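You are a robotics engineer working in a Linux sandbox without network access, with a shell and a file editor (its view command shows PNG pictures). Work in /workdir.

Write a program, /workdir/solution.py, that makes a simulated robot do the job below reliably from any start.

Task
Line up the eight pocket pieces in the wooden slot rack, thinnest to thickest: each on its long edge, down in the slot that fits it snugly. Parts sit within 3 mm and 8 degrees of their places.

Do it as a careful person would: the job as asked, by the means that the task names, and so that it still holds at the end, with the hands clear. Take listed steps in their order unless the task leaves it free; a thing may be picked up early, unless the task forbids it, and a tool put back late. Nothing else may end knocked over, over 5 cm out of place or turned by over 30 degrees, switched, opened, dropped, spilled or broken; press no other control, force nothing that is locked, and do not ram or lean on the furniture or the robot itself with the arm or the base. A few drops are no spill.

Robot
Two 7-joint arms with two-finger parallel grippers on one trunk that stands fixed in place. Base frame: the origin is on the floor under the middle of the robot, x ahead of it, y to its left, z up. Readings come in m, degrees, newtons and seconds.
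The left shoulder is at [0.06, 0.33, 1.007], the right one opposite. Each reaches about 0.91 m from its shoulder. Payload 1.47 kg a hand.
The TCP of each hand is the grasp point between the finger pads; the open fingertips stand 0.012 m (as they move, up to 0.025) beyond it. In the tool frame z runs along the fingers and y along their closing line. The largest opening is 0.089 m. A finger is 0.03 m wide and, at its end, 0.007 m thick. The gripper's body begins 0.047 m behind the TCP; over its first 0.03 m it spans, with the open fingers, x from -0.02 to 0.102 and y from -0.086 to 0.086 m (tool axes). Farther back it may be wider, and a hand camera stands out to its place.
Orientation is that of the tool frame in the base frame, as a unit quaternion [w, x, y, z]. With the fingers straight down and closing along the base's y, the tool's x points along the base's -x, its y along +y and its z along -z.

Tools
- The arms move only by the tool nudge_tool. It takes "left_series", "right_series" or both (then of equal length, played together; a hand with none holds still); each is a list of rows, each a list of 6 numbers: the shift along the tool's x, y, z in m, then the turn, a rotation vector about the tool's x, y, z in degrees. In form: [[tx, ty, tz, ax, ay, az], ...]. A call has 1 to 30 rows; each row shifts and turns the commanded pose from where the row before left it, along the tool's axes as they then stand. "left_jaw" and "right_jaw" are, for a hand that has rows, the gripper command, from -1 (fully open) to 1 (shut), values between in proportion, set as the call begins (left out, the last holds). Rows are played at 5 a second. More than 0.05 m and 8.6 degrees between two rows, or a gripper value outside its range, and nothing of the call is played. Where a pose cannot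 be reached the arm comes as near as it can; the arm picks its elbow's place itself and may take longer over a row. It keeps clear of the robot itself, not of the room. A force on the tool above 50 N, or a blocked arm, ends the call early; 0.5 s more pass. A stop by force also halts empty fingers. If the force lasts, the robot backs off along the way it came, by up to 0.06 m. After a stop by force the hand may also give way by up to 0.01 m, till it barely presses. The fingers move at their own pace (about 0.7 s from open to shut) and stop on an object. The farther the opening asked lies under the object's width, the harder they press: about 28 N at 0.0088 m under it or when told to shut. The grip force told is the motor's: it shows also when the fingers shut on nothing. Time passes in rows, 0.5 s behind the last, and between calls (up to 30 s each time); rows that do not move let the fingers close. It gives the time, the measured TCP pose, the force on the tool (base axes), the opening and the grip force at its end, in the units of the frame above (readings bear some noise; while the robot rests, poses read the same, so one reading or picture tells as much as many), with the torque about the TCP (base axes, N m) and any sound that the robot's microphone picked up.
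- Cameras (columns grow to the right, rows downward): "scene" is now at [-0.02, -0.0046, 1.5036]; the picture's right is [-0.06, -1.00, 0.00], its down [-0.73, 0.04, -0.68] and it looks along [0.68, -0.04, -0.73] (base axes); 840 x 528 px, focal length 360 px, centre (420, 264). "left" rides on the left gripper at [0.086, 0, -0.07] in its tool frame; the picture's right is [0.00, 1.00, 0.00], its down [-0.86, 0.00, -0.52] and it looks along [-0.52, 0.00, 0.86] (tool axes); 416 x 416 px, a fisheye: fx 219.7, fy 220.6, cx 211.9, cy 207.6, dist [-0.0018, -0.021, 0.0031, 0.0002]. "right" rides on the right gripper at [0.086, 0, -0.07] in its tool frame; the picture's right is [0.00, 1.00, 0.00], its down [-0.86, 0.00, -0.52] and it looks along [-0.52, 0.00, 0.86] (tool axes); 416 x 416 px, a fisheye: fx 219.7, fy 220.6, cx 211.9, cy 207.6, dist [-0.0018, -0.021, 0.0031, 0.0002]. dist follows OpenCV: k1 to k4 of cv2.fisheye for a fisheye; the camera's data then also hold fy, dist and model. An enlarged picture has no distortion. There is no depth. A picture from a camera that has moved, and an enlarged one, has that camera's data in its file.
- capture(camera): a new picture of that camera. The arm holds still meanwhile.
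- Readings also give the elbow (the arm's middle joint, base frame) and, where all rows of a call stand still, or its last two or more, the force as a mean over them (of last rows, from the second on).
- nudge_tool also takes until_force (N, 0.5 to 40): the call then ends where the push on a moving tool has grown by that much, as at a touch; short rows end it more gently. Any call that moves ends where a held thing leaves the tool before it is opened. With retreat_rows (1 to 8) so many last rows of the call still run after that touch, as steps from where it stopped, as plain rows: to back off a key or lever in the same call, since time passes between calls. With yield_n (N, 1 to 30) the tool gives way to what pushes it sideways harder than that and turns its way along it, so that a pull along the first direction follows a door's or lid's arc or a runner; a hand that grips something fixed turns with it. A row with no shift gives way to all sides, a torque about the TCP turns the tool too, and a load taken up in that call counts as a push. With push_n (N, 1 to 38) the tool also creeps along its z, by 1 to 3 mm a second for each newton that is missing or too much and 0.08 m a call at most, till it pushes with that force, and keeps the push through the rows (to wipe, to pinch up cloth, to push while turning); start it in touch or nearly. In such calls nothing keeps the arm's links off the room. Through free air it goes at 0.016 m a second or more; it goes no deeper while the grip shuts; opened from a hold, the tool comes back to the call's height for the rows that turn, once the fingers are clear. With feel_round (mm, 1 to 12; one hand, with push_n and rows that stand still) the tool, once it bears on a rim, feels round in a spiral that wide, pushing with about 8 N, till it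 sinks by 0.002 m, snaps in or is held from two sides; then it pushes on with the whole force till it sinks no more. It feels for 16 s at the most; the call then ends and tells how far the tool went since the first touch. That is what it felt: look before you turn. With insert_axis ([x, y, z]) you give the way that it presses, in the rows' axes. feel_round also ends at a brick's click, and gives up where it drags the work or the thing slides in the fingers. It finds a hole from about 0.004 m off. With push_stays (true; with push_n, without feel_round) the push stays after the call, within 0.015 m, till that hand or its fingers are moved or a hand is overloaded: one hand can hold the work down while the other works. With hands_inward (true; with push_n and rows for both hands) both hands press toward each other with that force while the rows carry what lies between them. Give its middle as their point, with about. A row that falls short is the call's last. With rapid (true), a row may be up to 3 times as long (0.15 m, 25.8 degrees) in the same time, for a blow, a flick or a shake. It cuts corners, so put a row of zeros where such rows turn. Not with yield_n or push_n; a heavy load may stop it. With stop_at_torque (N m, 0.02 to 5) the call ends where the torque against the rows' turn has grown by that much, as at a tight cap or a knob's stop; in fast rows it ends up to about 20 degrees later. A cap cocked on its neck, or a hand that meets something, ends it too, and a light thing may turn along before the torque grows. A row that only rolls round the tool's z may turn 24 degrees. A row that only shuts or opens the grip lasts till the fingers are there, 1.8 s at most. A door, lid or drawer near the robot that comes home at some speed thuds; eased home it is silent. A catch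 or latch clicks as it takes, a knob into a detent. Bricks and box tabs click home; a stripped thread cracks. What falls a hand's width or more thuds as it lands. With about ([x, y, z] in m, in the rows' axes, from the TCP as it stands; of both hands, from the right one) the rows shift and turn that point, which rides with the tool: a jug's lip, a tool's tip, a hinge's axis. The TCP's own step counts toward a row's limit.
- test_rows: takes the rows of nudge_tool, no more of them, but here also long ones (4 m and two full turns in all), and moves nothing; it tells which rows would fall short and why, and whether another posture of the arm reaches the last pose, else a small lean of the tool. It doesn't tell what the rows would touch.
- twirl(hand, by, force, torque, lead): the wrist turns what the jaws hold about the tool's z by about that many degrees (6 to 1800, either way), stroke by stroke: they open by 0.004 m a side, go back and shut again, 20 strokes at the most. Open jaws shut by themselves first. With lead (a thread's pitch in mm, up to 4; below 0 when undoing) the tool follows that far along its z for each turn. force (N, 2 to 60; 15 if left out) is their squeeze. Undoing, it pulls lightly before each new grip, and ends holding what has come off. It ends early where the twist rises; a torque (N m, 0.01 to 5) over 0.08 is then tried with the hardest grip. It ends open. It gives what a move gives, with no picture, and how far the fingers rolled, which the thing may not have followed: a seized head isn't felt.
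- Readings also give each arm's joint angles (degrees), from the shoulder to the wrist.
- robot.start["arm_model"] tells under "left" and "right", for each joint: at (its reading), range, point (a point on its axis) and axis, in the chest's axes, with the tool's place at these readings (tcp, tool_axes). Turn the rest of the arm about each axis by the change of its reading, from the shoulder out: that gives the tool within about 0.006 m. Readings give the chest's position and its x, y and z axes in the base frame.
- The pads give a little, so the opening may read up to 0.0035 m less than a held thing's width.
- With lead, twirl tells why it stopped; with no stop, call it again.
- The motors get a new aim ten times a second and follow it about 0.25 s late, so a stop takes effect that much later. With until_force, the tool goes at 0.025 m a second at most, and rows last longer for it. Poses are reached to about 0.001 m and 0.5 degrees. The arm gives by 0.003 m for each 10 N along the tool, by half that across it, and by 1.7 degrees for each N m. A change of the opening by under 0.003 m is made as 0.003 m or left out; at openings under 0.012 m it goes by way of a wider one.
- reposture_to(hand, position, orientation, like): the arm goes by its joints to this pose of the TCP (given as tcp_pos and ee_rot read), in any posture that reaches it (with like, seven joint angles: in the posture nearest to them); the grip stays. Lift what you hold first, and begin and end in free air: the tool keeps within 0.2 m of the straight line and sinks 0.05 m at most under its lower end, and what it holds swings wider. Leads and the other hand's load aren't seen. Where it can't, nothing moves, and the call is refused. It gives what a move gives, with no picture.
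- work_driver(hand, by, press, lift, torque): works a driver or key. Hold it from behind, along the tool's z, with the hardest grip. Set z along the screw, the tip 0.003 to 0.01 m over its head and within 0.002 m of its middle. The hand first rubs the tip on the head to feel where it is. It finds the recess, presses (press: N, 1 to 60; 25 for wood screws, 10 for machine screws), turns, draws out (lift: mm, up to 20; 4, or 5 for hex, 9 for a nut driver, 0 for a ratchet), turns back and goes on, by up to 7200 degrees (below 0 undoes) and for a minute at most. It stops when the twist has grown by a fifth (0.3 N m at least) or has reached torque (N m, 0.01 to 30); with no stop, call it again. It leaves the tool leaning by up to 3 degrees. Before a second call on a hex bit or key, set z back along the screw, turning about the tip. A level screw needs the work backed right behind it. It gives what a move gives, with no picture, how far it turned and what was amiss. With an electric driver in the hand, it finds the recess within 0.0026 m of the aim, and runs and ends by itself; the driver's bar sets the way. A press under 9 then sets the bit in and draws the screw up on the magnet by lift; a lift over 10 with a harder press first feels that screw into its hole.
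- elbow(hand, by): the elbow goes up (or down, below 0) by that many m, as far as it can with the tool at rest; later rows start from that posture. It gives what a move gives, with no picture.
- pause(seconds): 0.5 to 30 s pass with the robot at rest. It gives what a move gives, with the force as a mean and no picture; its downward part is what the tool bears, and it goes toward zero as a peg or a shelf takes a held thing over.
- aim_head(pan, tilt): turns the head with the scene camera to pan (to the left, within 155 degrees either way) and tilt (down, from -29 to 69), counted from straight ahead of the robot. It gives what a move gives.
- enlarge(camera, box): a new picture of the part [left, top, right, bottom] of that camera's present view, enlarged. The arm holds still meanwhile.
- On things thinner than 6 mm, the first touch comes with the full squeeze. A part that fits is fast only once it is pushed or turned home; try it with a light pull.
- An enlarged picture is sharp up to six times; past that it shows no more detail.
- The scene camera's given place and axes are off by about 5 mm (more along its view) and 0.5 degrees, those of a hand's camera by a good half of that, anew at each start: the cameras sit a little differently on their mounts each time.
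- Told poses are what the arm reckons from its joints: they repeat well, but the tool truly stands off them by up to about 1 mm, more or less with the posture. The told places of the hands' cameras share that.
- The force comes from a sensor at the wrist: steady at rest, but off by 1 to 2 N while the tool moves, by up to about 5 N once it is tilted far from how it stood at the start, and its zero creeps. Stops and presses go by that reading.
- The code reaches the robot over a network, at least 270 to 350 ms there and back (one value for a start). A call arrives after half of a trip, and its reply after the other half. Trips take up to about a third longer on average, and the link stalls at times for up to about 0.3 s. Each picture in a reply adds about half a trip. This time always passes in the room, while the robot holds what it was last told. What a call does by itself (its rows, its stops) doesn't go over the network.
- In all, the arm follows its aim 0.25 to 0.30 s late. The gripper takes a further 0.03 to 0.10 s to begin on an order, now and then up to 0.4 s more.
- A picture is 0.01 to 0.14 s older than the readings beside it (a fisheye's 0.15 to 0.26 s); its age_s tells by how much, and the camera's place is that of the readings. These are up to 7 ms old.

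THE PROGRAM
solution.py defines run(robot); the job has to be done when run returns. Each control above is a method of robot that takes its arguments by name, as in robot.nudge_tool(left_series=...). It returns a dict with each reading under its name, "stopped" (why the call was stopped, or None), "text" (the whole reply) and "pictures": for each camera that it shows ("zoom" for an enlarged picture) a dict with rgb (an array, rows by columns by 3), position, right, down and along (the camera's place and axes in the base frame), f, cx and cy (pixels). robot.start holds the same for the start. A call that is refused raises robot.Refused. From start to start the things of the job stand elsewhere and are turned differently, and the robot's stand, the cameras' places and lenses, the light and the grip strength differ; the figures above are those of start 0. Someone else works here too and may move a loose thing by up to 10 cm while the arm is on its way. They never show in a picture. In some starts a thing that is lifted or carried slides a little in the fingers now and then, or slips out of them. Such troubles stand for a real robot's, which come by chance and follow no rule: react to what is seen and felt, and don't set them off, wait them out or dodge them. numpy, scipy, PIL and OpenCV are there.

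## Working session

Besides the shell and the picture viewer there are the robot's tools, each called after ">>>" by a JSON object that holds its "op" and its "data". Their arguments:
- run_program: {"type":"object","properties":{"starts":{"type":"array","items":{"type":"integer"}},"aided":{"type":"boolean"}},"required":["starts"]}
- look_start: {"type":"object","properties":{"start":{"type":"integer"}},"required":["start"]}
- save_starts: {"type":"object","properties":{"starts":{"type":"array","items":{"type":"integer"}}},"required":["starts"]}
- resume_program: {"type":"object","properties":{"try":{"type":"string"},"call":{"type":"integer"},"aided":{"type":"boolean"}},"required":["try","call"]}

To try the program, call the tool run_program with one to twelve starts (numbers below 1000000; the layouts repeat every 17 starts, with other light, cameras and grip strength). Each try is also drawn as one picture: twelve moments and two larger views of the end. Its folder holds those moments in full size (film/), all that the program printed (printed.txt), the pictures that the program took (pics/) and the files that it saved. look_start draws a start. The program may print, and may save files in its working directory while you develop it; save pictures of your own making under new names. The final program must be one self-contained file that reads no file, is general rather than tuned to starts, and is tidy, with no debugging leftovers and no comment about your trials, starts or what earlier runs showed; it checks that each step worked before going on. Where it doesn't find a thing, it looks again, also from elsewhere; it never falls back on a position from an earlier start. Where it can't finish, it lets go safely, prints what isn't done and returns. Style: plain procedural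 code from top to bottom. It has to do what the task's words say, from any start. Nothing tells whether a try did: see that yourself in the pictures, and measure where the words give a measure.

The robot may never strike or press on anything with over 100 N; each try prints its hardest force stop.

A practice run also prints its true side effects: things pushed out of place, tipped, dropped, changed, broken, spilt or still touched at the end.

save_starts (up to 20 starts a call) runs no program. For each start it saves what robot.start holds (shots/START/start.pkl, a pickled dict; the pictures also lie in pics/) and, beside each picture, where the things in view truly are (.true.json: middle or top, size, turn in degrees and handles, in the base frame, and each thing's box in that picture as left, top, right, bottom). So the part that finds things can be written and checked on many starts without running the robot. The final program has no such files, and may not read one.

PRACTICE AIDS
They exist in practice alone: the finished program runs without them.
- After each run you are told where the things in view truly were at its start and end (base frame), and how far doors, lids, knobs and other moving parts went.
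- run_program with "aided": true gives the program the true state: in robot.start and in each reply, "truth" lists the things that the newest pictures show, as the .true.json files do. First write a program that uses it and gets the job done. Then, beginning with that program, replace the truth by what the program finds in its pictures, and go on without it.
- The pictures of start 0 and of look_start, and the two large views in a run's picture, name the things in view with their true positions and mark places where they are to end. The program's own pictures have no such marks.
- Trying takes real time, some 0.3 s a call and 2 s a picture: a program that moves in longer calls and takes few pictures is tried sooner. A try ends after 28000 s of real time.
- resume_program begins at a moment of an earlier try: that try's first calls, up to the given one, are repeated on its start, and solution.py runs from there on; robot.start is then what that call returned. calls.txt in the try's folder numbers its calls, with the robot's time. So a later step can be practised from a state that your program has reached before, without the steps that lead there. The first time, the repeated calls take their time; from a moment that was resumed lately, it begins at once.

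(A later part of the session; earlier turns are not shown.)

View /workdir/dev/v.png

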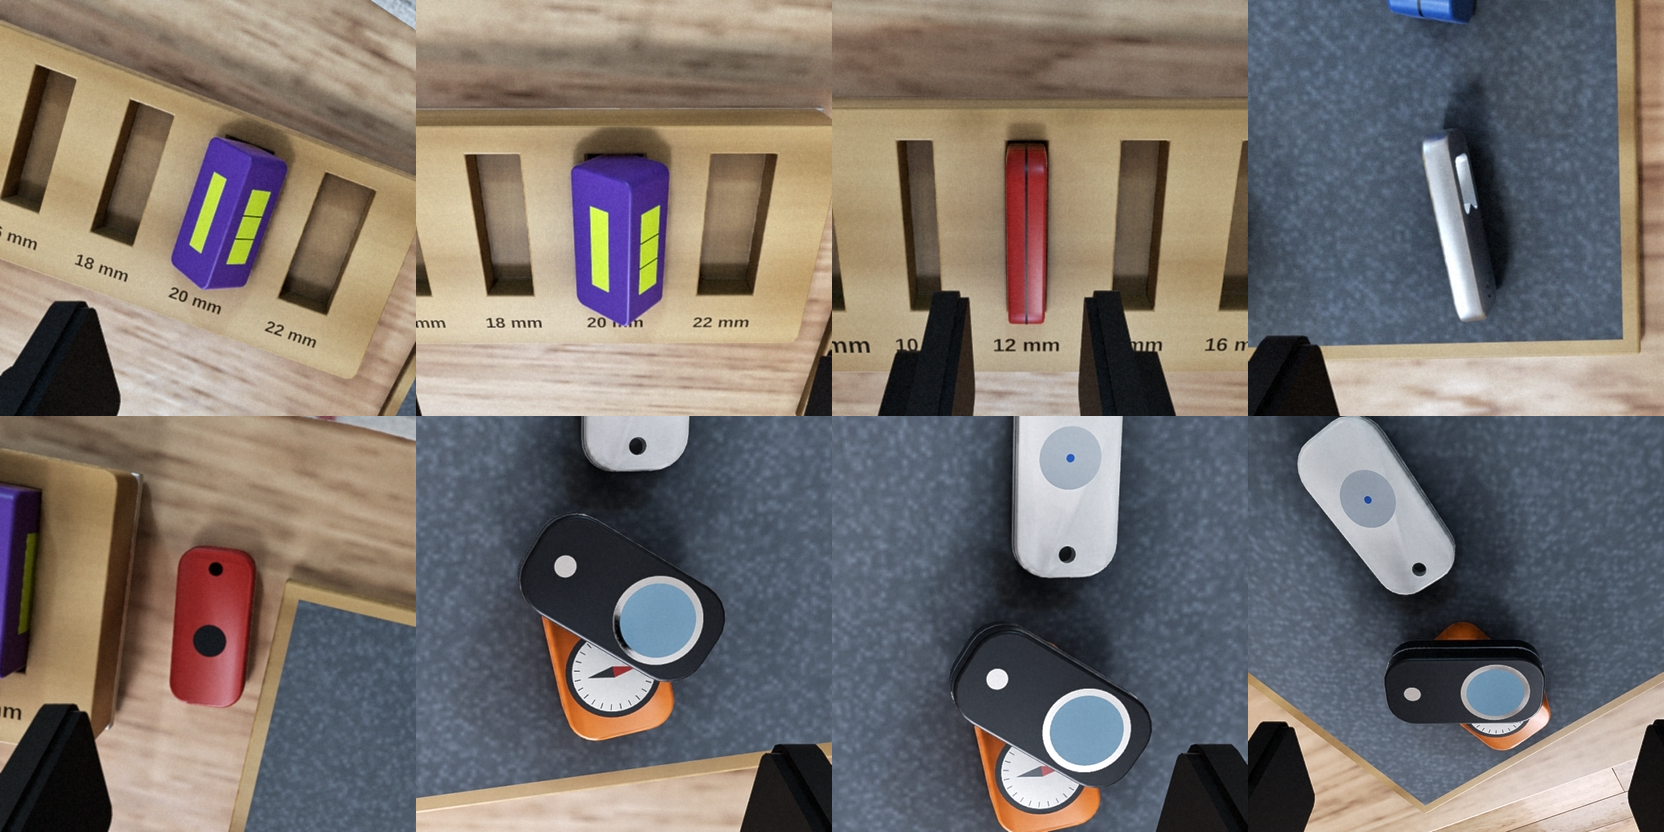

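```bash
cd /workdir; wc -l dev/main.py; sed -n 1,420p dev/main.py
```

```text
1084 dev/main.py
"""Line up the eight pocket pieces in the slot rack, each down in the slot that fits it.

The head camera finds the boards, the rack and the pieces. A hand's camera measures each piece before it is
taken and its slot before it is put in; the finger gap confirms which piece is held. After any mishap the
table is surveyed again. A pose is a pair (place, axes) in the base frame, and `job` holds what is known.
"""
from itertools import combinations, product

import cv2
import numpy as np
from scipy.ndimage import gaussian_filter1d
from scipy.optimize import linear_sum_assignment
from scipy.spatial.transform import Rotation

# The pieces, thinnest first. A piece's x runs along it, its y through it, and its z up when it stands.
NAMES = ["bottle opener", "key finder", "keyring light", "pocket loupe", "pocket compass", "pill case",
         "pocket tape measure", "pocket level"]
PIECES = range(len(NAMES))
LENGTH = 0.058
THICK = np.array([8, 10, 12, 14, 16, 18, 20, 22]) / 1000
HEIGHT = np.array([26, 30, 27, 30, 33, 29, 34, 27]) / 1000
ROUNDING = np.array([7, 11, 8, 12, 10, 5, 12, 4]) / 1000
COLOURS = [[150, 147, 145], [205, 206, 208], [150, 28, 30], [22, 22, 25], [210, 100, 35], [35, 72, 150],
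           [205, 175, 45], [85, 42, 150]]
FELT = [72, 80, 92]
GROUND_COLOURS = [FELT, [42, 46, 54], [180, 140, 110], [175, 135, 80], [70, 48, 28]]

# The rack's place is on its top, on the line through the slots' middles; its x runs from thin to thick.
SLOT_AT = np.array([-140, -107, -72, -35, 4, 45, 88, 133]) / 1000
SLOT_PLAY, SLOT_LENGTH, SLOT_DEPTH = 0.0013, 0.0604, 0.012
RACK_MIDDLE, RACK_HALF = np.array([0, -0.0075, -0.015]), np.array([0.1675, 0.048, 0.015])
BOARD_HALF = np.array([0.095, 0.100, 0.004])
TABLE_Z, BOARD_Z, RACK_Z, CARRY_Z = 0.760, 0.768, 0.790, 0.828
WORK_MIDDLE, WORK_HALF = np.array([0.63, 0, 0.778]), np.array([0.24, 0.62])

# The robot.
SIDE, OTHER = {"left": 1, "right": -1}, {"left": "right", "right": "left"}
OPENING, FINGER_HALF, FINGER_THICK = 0.0888, 0.015, 0.00723
CAMERA_AT = np.array([0.086, 0, -0.070])
CAMERA_AXES = Rotation.from_matrix([[0, -0.8557, -0.5175], [1, 0, 0], [0, -0.5175, 0.8557]]).as_matrix()
POSTURE = [-30, 20, 30, 110, -20, 50, 10]
LEANS = (0, 10, 20, 30, 40)
UP = np.array([0.0, 0.0, 1.0])


# ---------------------------------------------------------------- geometry

def turn(degrees):
    return Rotation.from_rotvec(np.radians(degrees)).as_matrix()


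def turn_between(axes, other):
    return np.degrees(Rotation.from_matrix(axes.T @ other).as_rotvec())


def level_axes(heading):
    return turn(UP * heading)


def heading_of(axes):
    return np.degrees(np.arctan2(axes[1, 0], axes[0, 0]))


def lattice(xs, ys, zs=(0,)):
    return np.stack(np.meshgrid(xs, ys, zs, indexing="ij"), -1).reshape(-1, 3)


def raised(pose, height):
    return pose[0] + height * UP, pose[1]


def alike(pose, other, distance):
    return np.linalg.norm((pose[0] - other[0])[:2]) < distance and np.linalg.norm(turn_between(pose[1], other[1])) < 3.5


def lies_flat(pose):
    return abs(pose[1][2, 1]) > 0.7


def slot_pose(rack, slot):
    """The middle of a slot's mouth, with x along the slot and away from the robot."""
    origin, axes = rack
    along = axes[:, 1] * np.sign(axes[0, 1])
    return origin + axes[:, 0] * SLOT_AT[slot], np.stack([along, np.cross(axes[:, 2], along), axes[:, 2]], 1)


def seat_pose(rack, piece):
    return raised(slot_pose(rack, piece), HEIGHT[piece] / 2 - SLOT_DEPTH)


def piece_box(piece, pose):
    return pose[0], pose[1], np.array([LENGTH, THICK[piece], HEIGHT[piece]]) / 2


def rack_box(rack):
    return rack[0] + rack[1] @ RACK_MIDDLE, rack[1], RACK_HALF


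def other_pieces(job, piece):
    """The boxes (middle, axes, half size) of all pieces but one."""
    poses = {**job["loose"], **{seated: seat_pose(job["rack"], seated) for seated in job["seated"]}}
    return [piece_box(other, pose) for other, pose in poses.items() if other != piece]


def over(box, points, margin=0.0):
    """Which points lie above or below a box."""
    middle, axes, half = box
    frame = level_axes(heading_of(axes))
    return (np.abs((points - middle) @ frame) < np.abs(frame.T @ axes) @ half + margin)[..., :2].all(-1)


def ground(job, points, boxes=()):
    """The height of the table, a board, the rack or one of the boxes under each point."""
    heights = np.full(points.shape[:-1], TABLE_Z)
    for box in [*job["boards"], rack_box(job["rack"]), *boxes]:
        heights = np.maximum(heights, over(box, points) * (box[0][2] + np.abs(box[1][2]) @ box[2]))
    return heights


# ---------------------------------------------------------------- moving

def tool_pose(job, hand):
    w, x, y, z = job["now"][hand + "_ee_rot"]
    return np.array(job["now"][hand + "_tcp_pos"], float), Rotation.from_quat([x, y, z, w]).as_matrix()


def tool_axes(axes, lean):
    """Fingers down, closing along y, the camera toward x, and the wrist leaning back from x."""
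    return axes @ turn([0, -lean, 0]) @ np.diag([1.0, -1.0, -1.0])


def tip_length(gap):
    return 0.024 - 0.0137 * (gap / OPENING) ** 2.6


def face_hold(hand, piece, lean):
    """A hold on the faces of a standing piece, above the part that goes into the slot.

    A low hold reaches down to the ground instead. The fingers may stand aside, and open by the spare."""
    return dict(hand=hand, lean=lean, width=THICK[piece], low=False, flat=False, aside=0.0, spare=0.016)


def hold_pose(hold, foot):
    """The tool's pose that sets the foot of a held piece at this pose."""
    axes, lean = tool_axes(foot[1], hold["lean"]), np.radians(hold["lean"])
    ahead, rise = (0.012 * np.sin(lean), 0.001) if hold["low"] else (0, SLOT_DEPTH + 0.002)
    tip = [ahead + hold["aside"], 0, rise + FINGER_HALF * np.sin(lean)]
    return foot[0] + foot[1] @ tip - tip_length(hold["width"]) * axes[:, 2], axes


def stretch(hand, pose):
    """How far the wrist is from the shoulder."""
    place, axes = pose
    wrist = place - 0.247 * axes[:, 2] - [0.06, 0.33 * SIDE[hand], 1.007]
    along = wrist @ axes[:, 2]
    return np.hypot(along, np.linalg.norm(wrist - along * axes[:, 2]) - 0.076)


def reaches(hold, foot):
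    limit = 0.635 if hold["lean"] == LEANS[-1] else 0.60
    return stretch(hold["hand"], raised(hold_pose(hold, foot), 0.04)) < limit


def jaw(gap):
    return float(np.clip(1 - 2 * gap / OPENING, -1, 1))


def move(job, hand, poses, step=0.04, gap=None, **options):
    """Lead the tool through the poses in straight lines; tells whether it arrived."""
    rows, (place, axes) = [], job["aim"][hand]
    for goal, goal_axes in poses:
        spin = turn_between(axes, goal_axes)
        count = int(np.ceil(max(1, np.linalg.norm(goal - place) / step, np.linalg.norm(spin) / 8)))
        for _ in range(count):
            rows.append((np.r_[axes.T @ (goal - place), spin] / count).tolist())
            axes = axes @ turn(spin / count)
        place = goal
    if gap is not None:
        options[hand + "_jaw"] = jaw(gap)
    for first in range(0, len(rows), 30):
        job["now"] = job["robot"].nudge_tool(**{hand + "_series": rows[first:first + 30]}, **options)
        if job["now"]["stopped"]:
            break
    here, here_axes = tool_pose(job, hand)
    twist = turn_between(axes, here_axes)
    arrived = not job["now"]["stopped"] and np.linalg.norm(here - place) < 0.004 and np.linalg.norm(twist) < 2
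    share = 0.4 if arrived else 1
    job["aim"][hand] = place + share * (here - place), axes @ turn(share * twist)
    if not arrived and "until_force" not in options: note("   NOT ARRIVED", hand, (here - place) * 1000, twist, job["now"]["stopped"])
    return arrived


def travel(job, hand, pose, gap=None, step=0.04):
    """Go to a pose through free air, rising first if it lies higher."""
    for _ in range(2):
        here = job["aim"][hand]
        if move(job, hand, [raised(here, max(0, pose[0][2] - here[0][2])), pose], step, gap):
            return True
    return False


def lift(job, hand, height):
    return move(job, hand, [raised(job["aim"][hand], height)], step=0.02)


def grip(job, hand, gap):
    job["now"] = job["robot"].nudge_tool(**{hand + "_series": [[0] * 6], hand + "_jaw": jaw(gap)})


def loaded(job, hand):
    return job["now"][hand + "_grip_force"] > 5 and job["now"][hand + "_finger_gap"] > 0.003


def holding(job, hold):
    """Whether the finger gap is that of the piece."""
    off = job["now"][hold["hand"] + "_finger_gap"] - hold["width"]
    return abs(off) < (0.001 if hold["width"] < 0.025 else 0.0035)


def park(job, hand):
    """Take the empty hand out of the head camera's view and put the arm in its usual posture."""
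    pose = np.array([0.40, 0.60 * SIDE[hand], 1.02]), tool_axes(level_axes(35 * SIDE[hand]), 0)
    place = tool_pose(job, hand)[0]
    if np.linalg.norm(place - pose[0]) < 0.01:
        return
    if place[2] < 0.97:
        move(job, hand, [(np.r_[place[:2], max(place[2], 0.90)], job["aim"][hand][1]), pose])
    x, y, z, w = Rotation.from_matrix(pose[1]).as_quat().tolist()
    try:
        job["now"] = job["robot"].reposture_to(hand=hand, position=pose[0].tolist(), orientation=[w, x, y, z],
                                               like=POSTURE)
        job["aim"][hand] = tool_pose(job, hand)
    except job["robot"].Refused as why:
        note("   REFUSED park", why)
        travel(job, hand, pose)


# ---------------------------------------------------------------- cameras

def as_view(picture, offset=np.zeros(6)):
    """A picture with its camera's pose, corrected by an offset (mm, degrees) in the camera's axes."""
    axes = np.stack([picture["right"], picture["down"], picture["along"]], 1)
    view = {key: picture[key] for key in ("f", "fy", "cx", "cy", "dist") if key in picture}
    return dict(view, rgb=picture["rgb"].astype(np.float32), place=picture["position"] + axes @ offset[:3] / 1000,
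                axes=axes @ turn(offset[3:]))


def project(view, points):
    x, y, z = np.moveaxis((points - view["place"]) @ view["axes"], -1, 0)
    if "dist" in view:
        radius = np.hypot(x, y) + 1e-9
        angle = np.arctan2(radius, z)
        scale = angle * np.polyval([*view["dist"][::-1], 1], angle ** 2) / radius
    else:
        scale = 1 / np.maximum(z, 1e-3)
    return np.stack([view["cx"] + view["f"] * scale * x, view["cy"] + view.get("fy", view["f"]) * scale * y], -1)


def at_height(view, points, height):
    """Where the lines of sight to the points cross a level plane."""
    eye = view["place"]
    return eye + (points - eye) * (height - eye[2]) / (points[..., 2:] - eye[2])


def colours_at(view, pixels):
    """The colours at these pixels, and which of them lie in the picture."""
    flat = (pixels - 0.5).astype(np.float32).reshape(len(pixels), -1, 2)
    colours = cv2.remap(view["rgb"], flat[..., 0], flat[..., 1], cv2.INTER_LINEAR, borderMode=cv2.BORDER_REPLICATE)
    return colours.reshape(*pixels.shape[:-1], 3), ((pixels > 0) & (pixels < view["rgb"].shape[1::-1])).all(-1)


def hand_look(job, hand, points=None):
    """A picture from a hand's camera: all of its view, or the part round the points enlarged."""
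    if points is None:
        return as_view(job["robot"].capture(camera=hand)["pictures"][hand], job["offset"][hand])
    place, axes = tool_pose(job, hand)
    lens = dict(job["lens"][hand], place=place + axes @ CAMERA_AT, axes=axes @ CAMERA_AXES)
    pixels = project(lens, points)
    half = np.clip(np.ptp(pixels, axis=0).max() / 2, 35, 105)
    middle = np.clip((pixels.min(0) + pixels.max(0)) / 2, 40 + half, len(lens["rgb"]) - 40 - half)
    box = np.r_[middle - half, middle + half].astype(int).tolist()
    return as_view(job["robot"].enlarge(camera=hand, box=box)["pictures"]["zoom"], job["offset"][hand])


def looks_from_head(job):
    """Enlarged pictures of the table's middle and both sides from the head camera."""
    lens, views = job["lens"]["scene"], []
    size = np.array(lens["rgb"].shape[1::-1])
    for y in (0.0, 0.36, -0.36):
        spot = WORK_MIDDLE + [0, y, 0]
        half = size / size[0] * lens["f"] * 0.28 / ((spot - lens["place"]) @ lens["axes"][:, 2])
        middle = np.clip(project(lens, spot), half, size - half)
        box = np.r_[middle - half, middle + half].astype(int).tolist()
        view = as_view(job["robot"].enlarge(camera="scene", box=box)["pictures"]["zoom"])
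        views.append(dict(view, place=view["place"] + job["scene_shift"]))
    return views


def looks_from_above(job):
    """The same from the hands' cameras, which also see what the rack hides from the head."""
    x, views = np.mean([board[0][0] for board in job["boards"]] or WORK_MIDDLE[0]), []
    for hand, y in (("left", 0.0), ("left", 0.33), ("right", -0.33)):
        park(job, OTHER[hand])
        travel(job, hand, (np.array([x - 0.04, y, TABLE_Z + 0.27]), tool_axes(np.eye(3), 10)), OPENING)
        views.append(hand_look(job, hand, lattice([x - 0.17, x + 0.2], [y - 0.19, y + 0.19], [TABLE_Z])))
    return views


def best_view(views, point):
    return min(views, key=lambda view: abs(project(view, point)[0] - view["rgb"].shape[1] / 2))


def plan_view(views, middle, half, step):
    """What the views show of a level plane: a map with rows along x and columns along y."""
    xs, ys = (c + np.arange(-h, h + step / 2, step) for c, h in zip(middle, half))
    grid = lattice(xs, ys, middle[2:]).reshape(len(xs), len(ys), 3)
    colours, seen = np.zeros(grid.shape, np.float32), np.zeros(grid.shape[:2], bool)
    for view in views:
        more, inside = colours_at(view, project(view, grid))
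        colours[inside & ~seen] = more[inside & ~seen]
        seen |= inside
    return grid, colours, seen


def scan(grid, layers, pattern, headings, size, allowed=True):
    """Slide a pattern, one kernel for each layer of a map, over it; gives the best score, place and heading."""
    step = grid[1, 0, 0] - grid[0, 0, 0]
    span = np.arange(-int(size / step), int(size / step) + 1) * step
    offsets, best = np.stack(np.meshgrid(span, span, indexing="ij"), -1), (-np.inf, None, None)
    for heading in headings:
        score = sum(cv2.filter2D(layer.astype(np.float32), -1, kernel, borderType=cv2.BORDER_CONSTANT)
                    for layer, kernel in zip(layers, pattern(offsets, heading)))
        peak = np.unravel_index(np.where(allowed, score, -9).argmax(), score.shape)
        if score[peak] > best[0]:
            best = score[peak], grid[peak], heading
    return best


def tint(colours):
    """Hue and brightness, scaled by how much each may vary with the light."""
    red, green, blue = np.moveaxis(np.log(np.asarray(colours, np.float32) + 20), -1, 0)
    return np.stack([(red - green) / 0.12, (blue - green) / 0.12, (red + green + blue) / 3 / 0.35], -1)


def likeness(colours, piece):
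    """From 0 to 1: whether a colour is nearer to the piece's than to any other. Steel and white count alike."""
    rivals = [colour for other, colour in enumerate(COLOURS) if other != piece and {other, piece} != {0, 1}]
    distances = np.linalg.norm(tint(colours)[..., None, :] - tint([COLOURS[piece]] + rivals + GROUND_COLOURS), axis=-1)
    return 1 / (1 + np.exp(np.clip(2 * (distances[..., 0] - distances[..., 1:].min(-1)), -20, 20)))


def adjust(misses, trust, x, stiffness, scale):
    """Least squares that outliers do not sway, with springs that draw the unknowns toward zero."""
    slopes = np.stack([(misses(x + 0.01 * unit) - misses(x)) / 0.01 for unit in np.eye(len(x))], 1)
    springs = np.square(stiffness)
    for _ in range(8):
        errors = misses(x)
        weighted = slopes.T * trust / (1 + (errors / scale) ** 2)
        x = x - np.linalg.solve(weighted @ slopes + np.diag(springs), weighted @ errors + springs * x)
    return x


def find_edges(view, points, normals, tangents, reach):
    """Where the picture brightens most along each normal; gives the rays there, which are in view, and how sharp."""
    steps = np.linspace(-reach, reach, 2 * int(reach / 0.0001) + 1)
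    spread = np.linspace(-0.0015, 0.0015, 7)
    patches = points[:, None, None] + steps[:, None, None] * normals[:, None, None] + spread[:, None] * tangents[:, None, None]
    colours, inside = colours_at(view, project(view, patches))
    slope = gaussian_filter1d(colours[..., :2].mean((2, 3)), 2.5, axis=1, order=1)
    row, peak = np.arange(len(points)), slope[:, 1:-1].argmax(1) + 1
    before, top, after = slope[row, peak - 1], slope[row, peak], slope[row, peak + 1]
    shift = steps[peak] + 0.0001 * np.clip(0.5 * (before - after) / (before - 2 * top + after - 1e-9), -1, 1)
    return points + shift[:, None] * normals - view["place"], inside.all((1, 2)), top


def miss(eye, rays, points, tangents):
    """By how many mm the rays pass the edges."""
    across = np.cross(rays, tangents)
    return 1000 * ((points - eye) * across).sum(1) / np.linalg.norm(across, axis=1)


def calibrate(job, hand):
    """How the hand's camera sits on its mount, from where it sees the open fingertips; gives its offset."""
    gap = job["now"][hand + "_finger_gap"]
    points, normals = [], []
    for side in (-1, 1):
        points += [[FINGER_HALF, side * (gap / 2 + FINGER_THICK), z] for z in (-0.002, 0.001, 0.004)]
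        points += [[FINGER_HALF, side * (gap / 2 + FINGER_THICK - 0.0027), tip_length(OPENING)]] * 2
        normals += [[0, side, 0]] * 3 + [[0, 0, 1]] * 2
    points, normals = np.array(points), np.array(normals, float)
    tangents = np.cross([1, 0, 0], normals)
    place, axes = tool_pose(job, hand)
    view = hand_look(job, hand, place + lattice([0.015], [-0.062, 0.062], [0.005]) @ axes.T)

    def mount(x):
        return CAMERA_AT + CAMERA_AXES @ x[:3] / 1000, CAMERA_AXES @ turn(x[3:])

    def misses(x):
        return miss(mount(x)[0], rays @ mount(x)[1].T, points, tangents)

    x = np.zeros(6)
    for reach in (0.006, 0.006, 0.003, 0.0015):
        view["place"], view["axes"] = mount(x)
        rays = find_edges(view, points, normals, tangents, reach)[0] @ view["axes"]
        x = adjust(misses, 1, x, [0.02, 0.02, 0.02, 0.3, 0.3, 0.15], 400 * reach)
    note("calib", hand, x, "%.2f" % np.abs(misses(x)).max())
    return x


# ---------------------------------------------------------------- finding the boards and the rack

def find_boards(views):
    grid, colours, seen = plan_view(views, np.r_[WORK_MIDDLE[:2], BOARD_Z], WORK_HALF, 0.004)
    felt = seen & (np.linalg.norm(tint(colours) - tint(FELT), axis=-1) < 1.6)

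    def pattern(offsets, heading):
        out = (np.abs(offsets @ level_axes(heading)[:2, :2]) - BOARD_HALF[:2] + 0.006).max(-1)
        inner, outer = (out < 0) & (out > -0.016), (out > 0) & (out < 0.012)
        return [inner / inner.sum() - outer / outer.sum()]
```

```bash
cd /workdir; sed -n 420,760p dev/main.py
```

```text
    matches = [scan(grid, [felt], pattern, range(-44, 45, 2), 0.15, side * grid[..., 1] > 0) for side in (1, -1)]
    note("boards", [(round(float(s), 2), p[:2], h) for s, p, h in matches])
    return [(place - UP * BOARD_HALF[2], level_axes(heading), BOARD_HALF) for score, place, heading in matches
            if score > 0.25]


def find_rack(views, middle, half, seated):
    """The best match of the row of slots, with the colours of the pieces already in them."""
    grid, colours, seen = plan_view(views, np.r_[middle[:2], RACK_Z], half, 0.002)
    usual = cv2.medianBlur(colours.astype(np.uint8), 31)
    odd = np.minimum(np.linalg.norm(np.log((colours + 10) / (usual + 10.0)), axis=2) / 0.6, 1)
    layers = [np.where(seen, odd, 0.4)]
    for piece in seated:
        top = np.r_[middle[:2], RACK_Z + HEIGHT[piece] - SLOT_DEPTH - 0.005]
        layers.append(likeness(plan_view(views, top, half, 0.002)[1], piece) * seen)

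    def pattern(offsets, heading):
        x, y = np.moveaxis(offsets @ level_axes(heading)[:2, :2], -1, 0)
        beside = np.abs(x[..., None] - SLOT_AT) - THICK / 2
        slots = (beside < 0) & (np.abs(y) < LENGTH / 2)[..., None]
        walls = (np.abs(x) < 0.160) & (np.abs(y) < 0.037) & ((beside.min(-1) > 0.002) | (np.abs(y) > 0.032))
        return [slots.any(-1) / slots.sum() - walls / walls.sum()] + \
               [slots[..., piece] / slots[..., piece].sum() / 8 for piece in seated]

    score, place, heading = scan(grid, layers, pattern, np.r_[36:145:2, 216:325:2], 0.170)
    note("find_rack %.2f" % score, place[:2] * 1000, heading)
    return score, (place, level_axes(heading))


def hidden(view, points, boxes):
    """Which points one of the boxes hides from the camera."""
    covered = np.zeros(len(points), bool)
    for middle, axes, half in boxes:
        eye, rays = (view["place"] - middle) @ axes, (points - view["place"]) @ axes + 1e-12
        ends = np.stack([(-half - 0.002 - eye) / rays, (half + 0.002 - eye) / rays])
        enter, leave = ends.min(0).max(1), ends.max(0).min(1)
        covered |= (enter < leave) & (enter < 1) & (leave > 0)
    return covered


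def fit_rack(view, rack, boxes, springs):
    """Fit the rims of the slots that the boxes leave in view; gives the rack's pose and the share that fits.

    The rack lies on the table, or with one end on a board. The springs hold its height, heading and tilt."""
    points, normals = [], []
    for middle, half in zip(SLOT_AT, (THICK + SLOT_PLAY) / 2):
        for side in (-1, 1):
            points += [[middle + side * half, y, 0] for y in np.linspace(-0.027, 0.027, 13)]
            points += [[middle + share * half, side * SLOT_LENGTH / 2, 0] for share in (-0.5, 0, 0.5)]
            normals += [[side, 0, 0]] * 13 + [[0, side, 0]] * 3
    points, normals = np.array(points), np.array(normals, float)
    tangents = np.cross(UP, normals)
    shown = ~hidden(view, rack[0] + points @ rack[1].T, boxes)

    def posed(x):
        axes = level_axes(x[3]) @ rack[1] @ turn([0, x[4], 0])
        return np.r_[rack[0][:2], RACK_Z + RACK_HALF[0] * abs(axes[2, 0])] + x[:3] / 1000, axes

    def misses(x):
        origin, axes = posed(x)
        return miss(view["place"], rays, origin + points @ axes.T, tangents @ axes.T)

    x = np.zeros(5)
    for reach in (0.006, 0.003, 0.0015, 0.001):
        origin, axes = posed(x)
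        rays, inside, sharp = find_edges(view, origin + points @ axes.T, normals @ axes.T, tangents @ axes.T, reach)
        clear = shown & inside & (sharp > 0.8)
        x = adjust(misses, clear, x, [0.01, 0.01, *springs], 150 * reach)
    pixel = 1000 * (view["place"][2] - RACK_Z) / view["f"]
    fits, ends = clear & (np.abs(misses(x)) < max(0.35, pixel)), normals[:, 1] != 0
    share = np.mean([fits[part].sum() / max(3, (shown & inside)[part].sum()) for part in (ends, ~ends)])
    note("fit_rack %.2f" % share, x, fits[ends].sum(), (shown & inside)[ends].sum(), fits[~ends].sum(), (shown & inside)[~ends].sum())
    return posed(x), share


# ---------------------------------------------------------------- finding the pieces

def shape_of(piece, sunk=0.0):
    """Points round a piece, without the part that is sunk in a slot."""
    arc, radius = np.radians([0, 22, 45, 68, 90]), ROUNDING[piece]
    quarter = np.stack([LENGTH / 2 - radius + radius * np.cos(arc), np.full(5, THICK[piece] / 2 - 0.0002),
                        HEIGHT[piece] / 2 - radius + radius * np.sin(arc)], 1)
    points = (quarter * lattice([-1, 1], [-1, 1], [-1, 1])[:, None]).reshape(-1, 3)
    return np.maximum(points, [-1, -1, sunk - HEIGHT[piece] / 2])


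def match_piece(view, piece, near, half, step, floors):
    """The best (score, pose) of the piece's outline near a point, standing and lying, for each floor."""
    def pattern(offsets, heading):
        points = at_height(view, near, floor + tall / 2) + shape_of(piece) @ (level_axes(heading) @ roll).T
        ring = cv2.convexHull((at_height(view, points, near[2]) - near)[:, :2].astype(np.float32))[:, 0]
        sides = np.roll(ring, -1, 0) - ring
        normals = sides[:, ::-1] * [1, -1] / (np.linalg.norm(sides, axis=1, keepdims=True) + 1e-9)
        depths = offsets @ normals.T - (ring * normals).sum(1)
        out, facing = depths.max(-1), normals[depths.argmax(-1)]
        inner, outer, rim = (out < 0) & (out > -0.005), (out > 0.001) & (out < 0.006), np.abs(out) < step
        return [inner / inner.sum() - outer / outer.sum(), rim * (2 * facing[..., 0] ** 2 - 1) / rim.sum(),
                rim * 2 * facing.prod(-1) / rim.sum()]

    grid, colours, seen = plan_view([view], near, [half + 0.04] * 2, step / 3)
    logs = cv2.GaussianBlur(np.log(colours + 10), (0, 0), 0.7)
    dx, dy = (cv2.Sobel(logs, -1, *order, scale=1 / 8) for order in ((0, 1), (1, 0)))
    xx, yy, xy = (dx * dx).sum(2), (dy * dy).sum(2), (dx * dy).sum(2)
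    layers = [likeness(colours, piece), 2 * (xx - yy) / (xx + yy + 0.02), 4 * xy / (xx + yy + 0.02)]
    layers, grid = [cv2.blur(layer * seen, (3, 3))[1::3, 1::3] for layer in layers], grid[1::3, 1::3]
    allowed, matches = np.abs(grid - near).max(-1) < half, []
    for floor in floors:
        for roll, tall in ((np.eye(3), HEIGHT[piece]), (turn([90, 0, 0]), THICK[piece])):
            score, place, heading = scan(grid, layers, pattern, range(0, 180, 6), 0.054, allowed)
            matches.append((score, (at_height(view, place, floor + tall / 2), level_axes(heading) @ roll)))
    return matches


def across_outline(view, points, steps):
    """Points spread on a convex thing's outline, its normals in the picture, and the colours at steps (mm) outward."""
    pixels = project(view, points)
    ring = cv2.convexHull(pixels.astype(np.float32), returnPoints=False)[:, 0]
    ring = np.r_[ring, ring[0]]
    sides = np.diff(pixels[ring], axis=0)
    run = np.r_[0, np.cumsum(np.linalg.norm(sides, axis=1))]
    stops = (np.arange(80) + 0.5) / 80 * run[-1]
    side = np.searchsorted(run, stops) - 1
    share = ((stops - run[side]) / np.diff(run)[side])[:, None]
    rim = (1 - share) * points[ring[side]] + share * points[ring[side + 1]]
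    tangents = sides[side] / np.diff(run)[side, None]
    normals = tangents[:, ::-1] * [1, -1]
    per_mm = view["f"] / np.linalg.norm(points.mean(0) - view["place"]) / 1000
    lines = steps[:, None, None] * normals[:, None, None] + np.linspace(-0.8, 0.8, 5)[:, None] * tangents[:, None, None]
    return rim, normals / per_mm, colours_at(view, project(view, rim)[:, None, None] + per_mm * lines)[0].mean(2)


def fit_piece(view, piece, pose, sunk=0.0):
    """Fit the piece's outline to a view, keeping its height.

    Gives its pose, the share of the outline that fits, how its colour stands out, and how much higher it seems."""
    shape, crosswise = shape_of(piece, sunk), np.cross(UP @ pose[1], [1, 0, 0])

    def posed(x):
        return pose[0] + x[:3] / 1000, level_axes(x[5]) @ pose[1] @ turn([x[3], 0, 0] + x[4] * crosswise)

    def misses(x):
        middle, axes = posed(x)
        return (project(view, middle + own @ axes.T) * normals).sum(1) - found

    x = np.zeros(6)
    for reach in (5, 3, 2, 1.5):
        (middle, axes), steps = posed(x), np.arange(-reach, reach + 0.05, 0.1)
        rim, normals, colours = across_outline(view, middle + shape @ axes.T, steps)
        slope = 10 * np.linalg.norm(gaussian_filter1d(np.log(colours + 10), 2.5, axis=1, order=1), axis=2)
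        beyond = np.pad(likeness(colours, piece), ((0, 0), (0, 8)), mode="edge")[:, 8:]
        peak = (np.minimum(slope, 1 + slope / 10) * (1 - 0.6 * beyond) * np.exp(-0.5 * (steps / reach) ** 2)).argmax(1)
        own, found = (rim - middle) @ axes, (project(view, rim) * normals).sum(1) + steps[peak]
        trust = np.minimum(slope[np.arange(len(rim)), peak] / 0.45, 1) ** 2
        x = adjust(misses, trust, x, [0.02, 0.02, 0.5, 0.15, 0.7, 0.02], 0.4 * reach)
    fits, ends = trust * (np.abs(misses(x)) < 0.8), np.abs(own[:, 0]) > LENGTH / 2 - 0.006
    middle, axes = posed(x)
    colours = across_outline(view, middle + shape @ axes.T, np.array([-3, -1.5, 1.5, 3]))[2]
    return dict(pose=(at_height(view, middle, pose[0][2]), axes), share=(fits[ends].mean() + fits[~ends].mean()) / 2,
                contrast=likeness(colours, piece).mean(0) @ [0.5, 0.5, -0.5, -0.5], higher=x[2] / 1000)


def convincing(fit, piece):
    """Black hardly stands out from shadows, so the loupe is told by its outline alone."""
    return fit["share"] + fit["contrast"] > 0.8 and (fit["contrast"] > 0.15 or max(COLOURS[piece]) < 40)


def try_pose(job, views, piece, pose, sunk):
    """Fit the piece to each view from this pose; gives how well the views bear it out, and the last fit."""
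    fits = [fit_piece(view, piece, pose, sunk) for view in views]
    place, axes = fits[-1]["pose"]
    afloat = abs(place[2] - np.abs(axes[2]) @ piece_box(piece, pose)[2] + sunk - ground(job, place)) > 0.005
    score = np.mean([fit["share"] + 0.3 * fit["contrast"] - 20 * abs(fit["higher"]) for fit in fits])
    score -= 0.1 * afloat + 30 * min(np.linalg.norm(fits[0]["pose"][0] - place), 0.005)
    return score - 0.05 * lies_flat(pose) - 0.15 * job["misread"][piece].count(lies_flat(pose)), fits[-1]


def measure_piece(job, views, piece, near):
    """The piece's pose in the last view of a hand's camera, or None. An earlier view helps to tell its height.

    It may stand or lie on any ground near by, or stand in a slot."""
    floors = np.unique(ground(job, near + lattice([-0.025, 0, 0.025], [-0.025, 0, 0.025])))
    guesses = [(pose, 0.0) for _, pose in match_piece(views[-1], piece, near, 0.035, 0.0015, floors)]
    for slot in set(PIECES[piece:]) - set(job["seated"]):
        pose = raised(slot_pose(job["rack"], slot), HEIGHT[piece] / 2 - SLOT_DEPTH)
        if np.linalg.norm(pose[0] - near) < 0.03:
            guesses.append((pose, SLOT_DEPTH))
    results = [try_pose(job, views, piece, pose, sunk) for pose, sunk in guesses]
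    best_place, best_axes = max(results, key=lambda result: result[0])[1]["pose"]
    for (place, axes), sunk in guesses:
        pose = at_height(views[-1], best_place, place[2]), level_axes(heading_of(best_axes) - heading_of(axes)) @ axes
        if not sunk or np.linalg.norm(pose[0] - place) < 0.009:
            results.append(try_pose(job, views, piece, pose, sunk))
    fit = max(results, key=lambda result: result[0])[1]
    note("  measure", piece, len(views), "%.2f %.2f %.1f" % (fit["share"], fit["contrast"], fit["higher"] * 1000), fit["pose"][0] * 1000, "flat" if lies_flat(fit["pose"]) else "up", "%.0f" % heading_of(fit["pose"][1]))
    taken = any(np.linalg.norm(fit["pose"][0] - seat_pose(job["rack"], other)[0]) < 0.014 for other in job["seated"])
    return fit["pose"] if convincing(fit, piece) and not taken else None


def is_seated(view, rack, piece, tolerance=0.003):
    seat = seat_pose(rack, piece)
    fit = fit_piece(view, piece, seat, SLOT_DEPTH)
    note("  seated?", piece, "%.2f %.2f %.1f" % (fit["share"], fit["contrast"], fit["higher"] * 1000), seat[1].T @ (fit["pose"][0] - seat[0]) * 1000, turn_between(seat[1], fit["pose"][1]))
    return convincing(fit, piece) and np.linalg.norm(fit["pose"][0] - seat[0]) < tolerance and fit["higher"] < 0.0055


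def sightings(job, views, piece, grid, colours, likely):
    """(score, piece, pose) for the places on the table that look most like the piece, and where it last was."""
    like = (likeness(colours, piece) * likely ** 2).astype(np.float32)
    blobs = cv2.GaussianBlur(like, (0, 0), 4) - 0.7 * cv2.GaussianBlur(like, (0, 0), 14)
    last = job["loose"].get(piece)
    found = [(1.9, last)] if last else []
    for _ in range(6):
        peak = np.unravel_index(np.where(likely > 0, blobs, -1).argmax(), blobs.shape)
        spot, view = grid[peak], best_view(views, grid[peak])
        blobs[np.linalg.norm(grid - spot, axis=-1) < 0.035] = -1
        score, (place, axes) = max(match_piece(view, piece, spot, 0.024, 0.002, [TABLE_Z]), key=lambda match: match[0])
        for floor in (RACK_Z, BOARD_Z, TABLE_Z):
            pose = at_height(view, place, place[2] + floor - TABLE_Z), axes
            if ground(job, pose[0]) > floor - 0.004:
                break
        stayed = last is not None and np.linalg.norm(pose[0] - last[0]) < 0.02
        found.append((score + likely[peak] + 0.3 * stayed, pose))
    note("  sight", piece, *["%.2f" % f[0] + str((f[1][0][:2] * 1000).round().astype(int)) for f in sorted(found, key=lambda f: -f[0])[:3]])
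    return [(score - 0.6 * sum(np.linalg.norm(pose[0] - place) < 0.03 for place in job["not_at"][piece]), piece, pose)
            for score, pose in found]


def share_out(found):
    """Give each piece one of its sightings, no two the same place, so that the scores add up highest."""
    places, scores, poses = [], np.zeros((len(NAMES), len(found))), {}
    for score, piece, pose in sorted(found, key=lambda sighting: -sighting[0]):
        at = next((k for k, place in enumerate(places) if np.linalg.norm(place - pose[0]) < 0.022), len(places))
        if at == len(places):
            places.append(pose[0])
        if (piece, at) not in poses:
            scores[piece, at], poses[piece, at] = score, pose
    pairs = zip(*linear_sum_assignment(scores, maximize=True))
    return {int(piece): poses[piece, at] for piece, at in pairs if (piece, at) in poses}


def changed_places(job, views):
    """Where the head camera's views differ from its first ones."""
    firsts = [dict(first, place=view["place"]) for first, view in zip(job.setdefault("first_views", views), views)]
    now, first = (plan_view(these, WORK_MIDDLE, WORK_HALF, 0.002)[1] for these in (views, firsts))
    change = np.abs(cv2.GaussianBlur(np.log((now + 10) / (first + 10)), (0, 0), 1.5)).max(-1)
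    return cv2.blur(np.float32(change > 0.2), (13, 13)) > 0.07


def survey(job, from_above):
    """Find the boards, the rack and all pieces. Tells whether the rack was seen."""
    for hand in SIDE:
        park(job, hand)
    head = looks_from_head(job)
    views = looks_from_above(job) if from_above else head
    job["boards"] = max(find_boards(head), job["boards"], find_boards(views) if from_above else [], key=len)
    score, rack = find_rack(head, WORK_MIDDLE, WORK_HALF, job["seated"])
    if score < 0.25 and from_above:
        score, rack = find_rack(views, WORK_MIDDLE, WORK_HALF, job["seated"])
    if score < 0.25:
        return False

    # A piece that no longer shows in its slot counts as loose again.
    view, before = best_view(head, rack[0]), job["rack"] or rack
    if not (job["rack_measured"] and alike(rack, before, 0.008)):
        job["rack"], job["rack_measured"] = rack, False
    for piece in list(job["seated"]):
        if not (is_seated(view, rack, piece, 0.007) or is_seated(view, before, piece, 0.007)):
            job["seated"].remove(piece)
            job["loose"][piece] = seat_pose(job["rack"], piece)

    # Loose pieces are looked for on the boards and where something has changed; from above, also round about.
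    grid, colours, seen = plan_view(views, WORK_MIDDLE, WORK_HALF, 0.002)
    likely = changed_places(job, head).astype(float)
    if from_above:
        likely[over(rack_box(rack), grid, 0.06)] = 1
    for board in job["boards"]:
        likely = np.max([likely, over(board, grid, 0.005), 0.3 * from_above * over(board, grid, 0.06)], axis=0)
    for piece in job["seated"]:
        middle, axes, half = piece_box(piece, seat_pose(rack, piece))
        seen &= ~hidden(views[0], grid.reshape(-1, 3), [(middle, axes, half + 0.002)]).reshape(seen.shape)
    job["loose"] = share_out([sighting for piece in PIECES if piece not in job["seated"]
                              for sighting in sightings(job, views, piece, grid, colours, likely * seen)])
    note("SURVEY", from_above, "seated", job["seated"], {k: ((p[0] * 1000).round().astype(int).tolist(), "flat" if lies_flat(p) else "up") for k, p in sorted(job["loose"].items())})
    return True


def measure_rack(job, hand, boxes=()):
    """Find the rack in the whole view of a hand's camera. Tells whether it was seen."""
    view = hand_look(job, hand)
    rack = find_rack([view], job["rack"][0], (0.18, 0.30), job["seated"])[1]
    rack, share = fit_rack(view, rack, [*other_pieces(job, None), *boxes], [0.3, 0.1, 2])
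    if share > 0.4:
        job["rack"], job["rack_measured"] = rack, True
    return share > 0.4


def look_at_rack(job, hand):
    """Measure the rack from above, and set the head camera right by it. Tells whether both cameras agree."""
    from_head, (mouth, axes) = job["rack"], slot_pose(job["rack"], 4)
    park(job, OTHER[hand])
    travel(job, hand, (mouth + axes @ [-0.07, 0.03 * SIDE[hand], 0.13], tool_axes(axes, 20)), OPENING)
    if not (measure_rack(job, hand) and alike(from_head, job["rack"], 0.03)):
        job["rack_measured"] = False
        return False
    shift = (job["rack"][0] - from_head[0]) * [1, 1, 0]
    note("shift", shift * 1000, turn_between(from_head[1], job["rack"][1]))
    job["scene_shift"] = job["scene_shift"] + shift
    job["boards"] = [(middle + shift, axes, half) for middle, axes, half in job["boards"]]
    job["loose"] = {piece: (place + shift, axes) for piece, (place, axes) in job["loose"].items()}
    return True


def calibrate_over_table(job, hand):
    """Calibrate a hand's camera with the fingertips before different backgrounds, till two results agree."""
    park(job, OTHER[hand])
    (mouth, axes), offsets, pairs = slot_pose(job["rack"], 4), [], []
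    for x, y in ((0.08, 0.03), (0.10, 0.05), (0.07, 0.08), (0.09, 0.0), (-0.08, 0.05)):
        travel(job, hand, (mouth + axes @ [x, y * SIDE[hand], 0.12], tool_axes(axes, 40)), OPENING)
        offsets.append(calibrate(job, hand))
        pairs = [(np.linalg.norm((a - b) * [1, 1, 1, 2, 2, 2]), (a + b) / 2) for a, b in combinations(offsets, 2)]
        if any(difference < 0.4 for difference, _ in pairs):
            break
    job["offset"][hand] = min(pairs, key=lambda pair: pair[0])[1]


# ---------------------------------------------------------------- choosing what to do

def finger_points(hold, foot):
    """Points round the room that the fingers take up as they come down and close."""
    place, axes = hold_pose(hold, foot)
    inner, tip = (hold["width"] + hold["spare"]) / 2, tip_length(hold["width"])
    across = np.outer([-1, 1], [hold["width"] / 2 - 0.002, inner, inner + FINGER_THICK + 0.002]).ravel()
    return place + lattice(np.linspace(-1, 1, 5) * (FINGER_HALF + 0.002), across, [tip, tip - 0.02]) @ axes.T


def can_insert(job, piece, hold):
    return not hold["low"] and not hold["aside"] and reaches(hold, slot_pose(job["rack"], piece))


def can_hand_over(hold):
```

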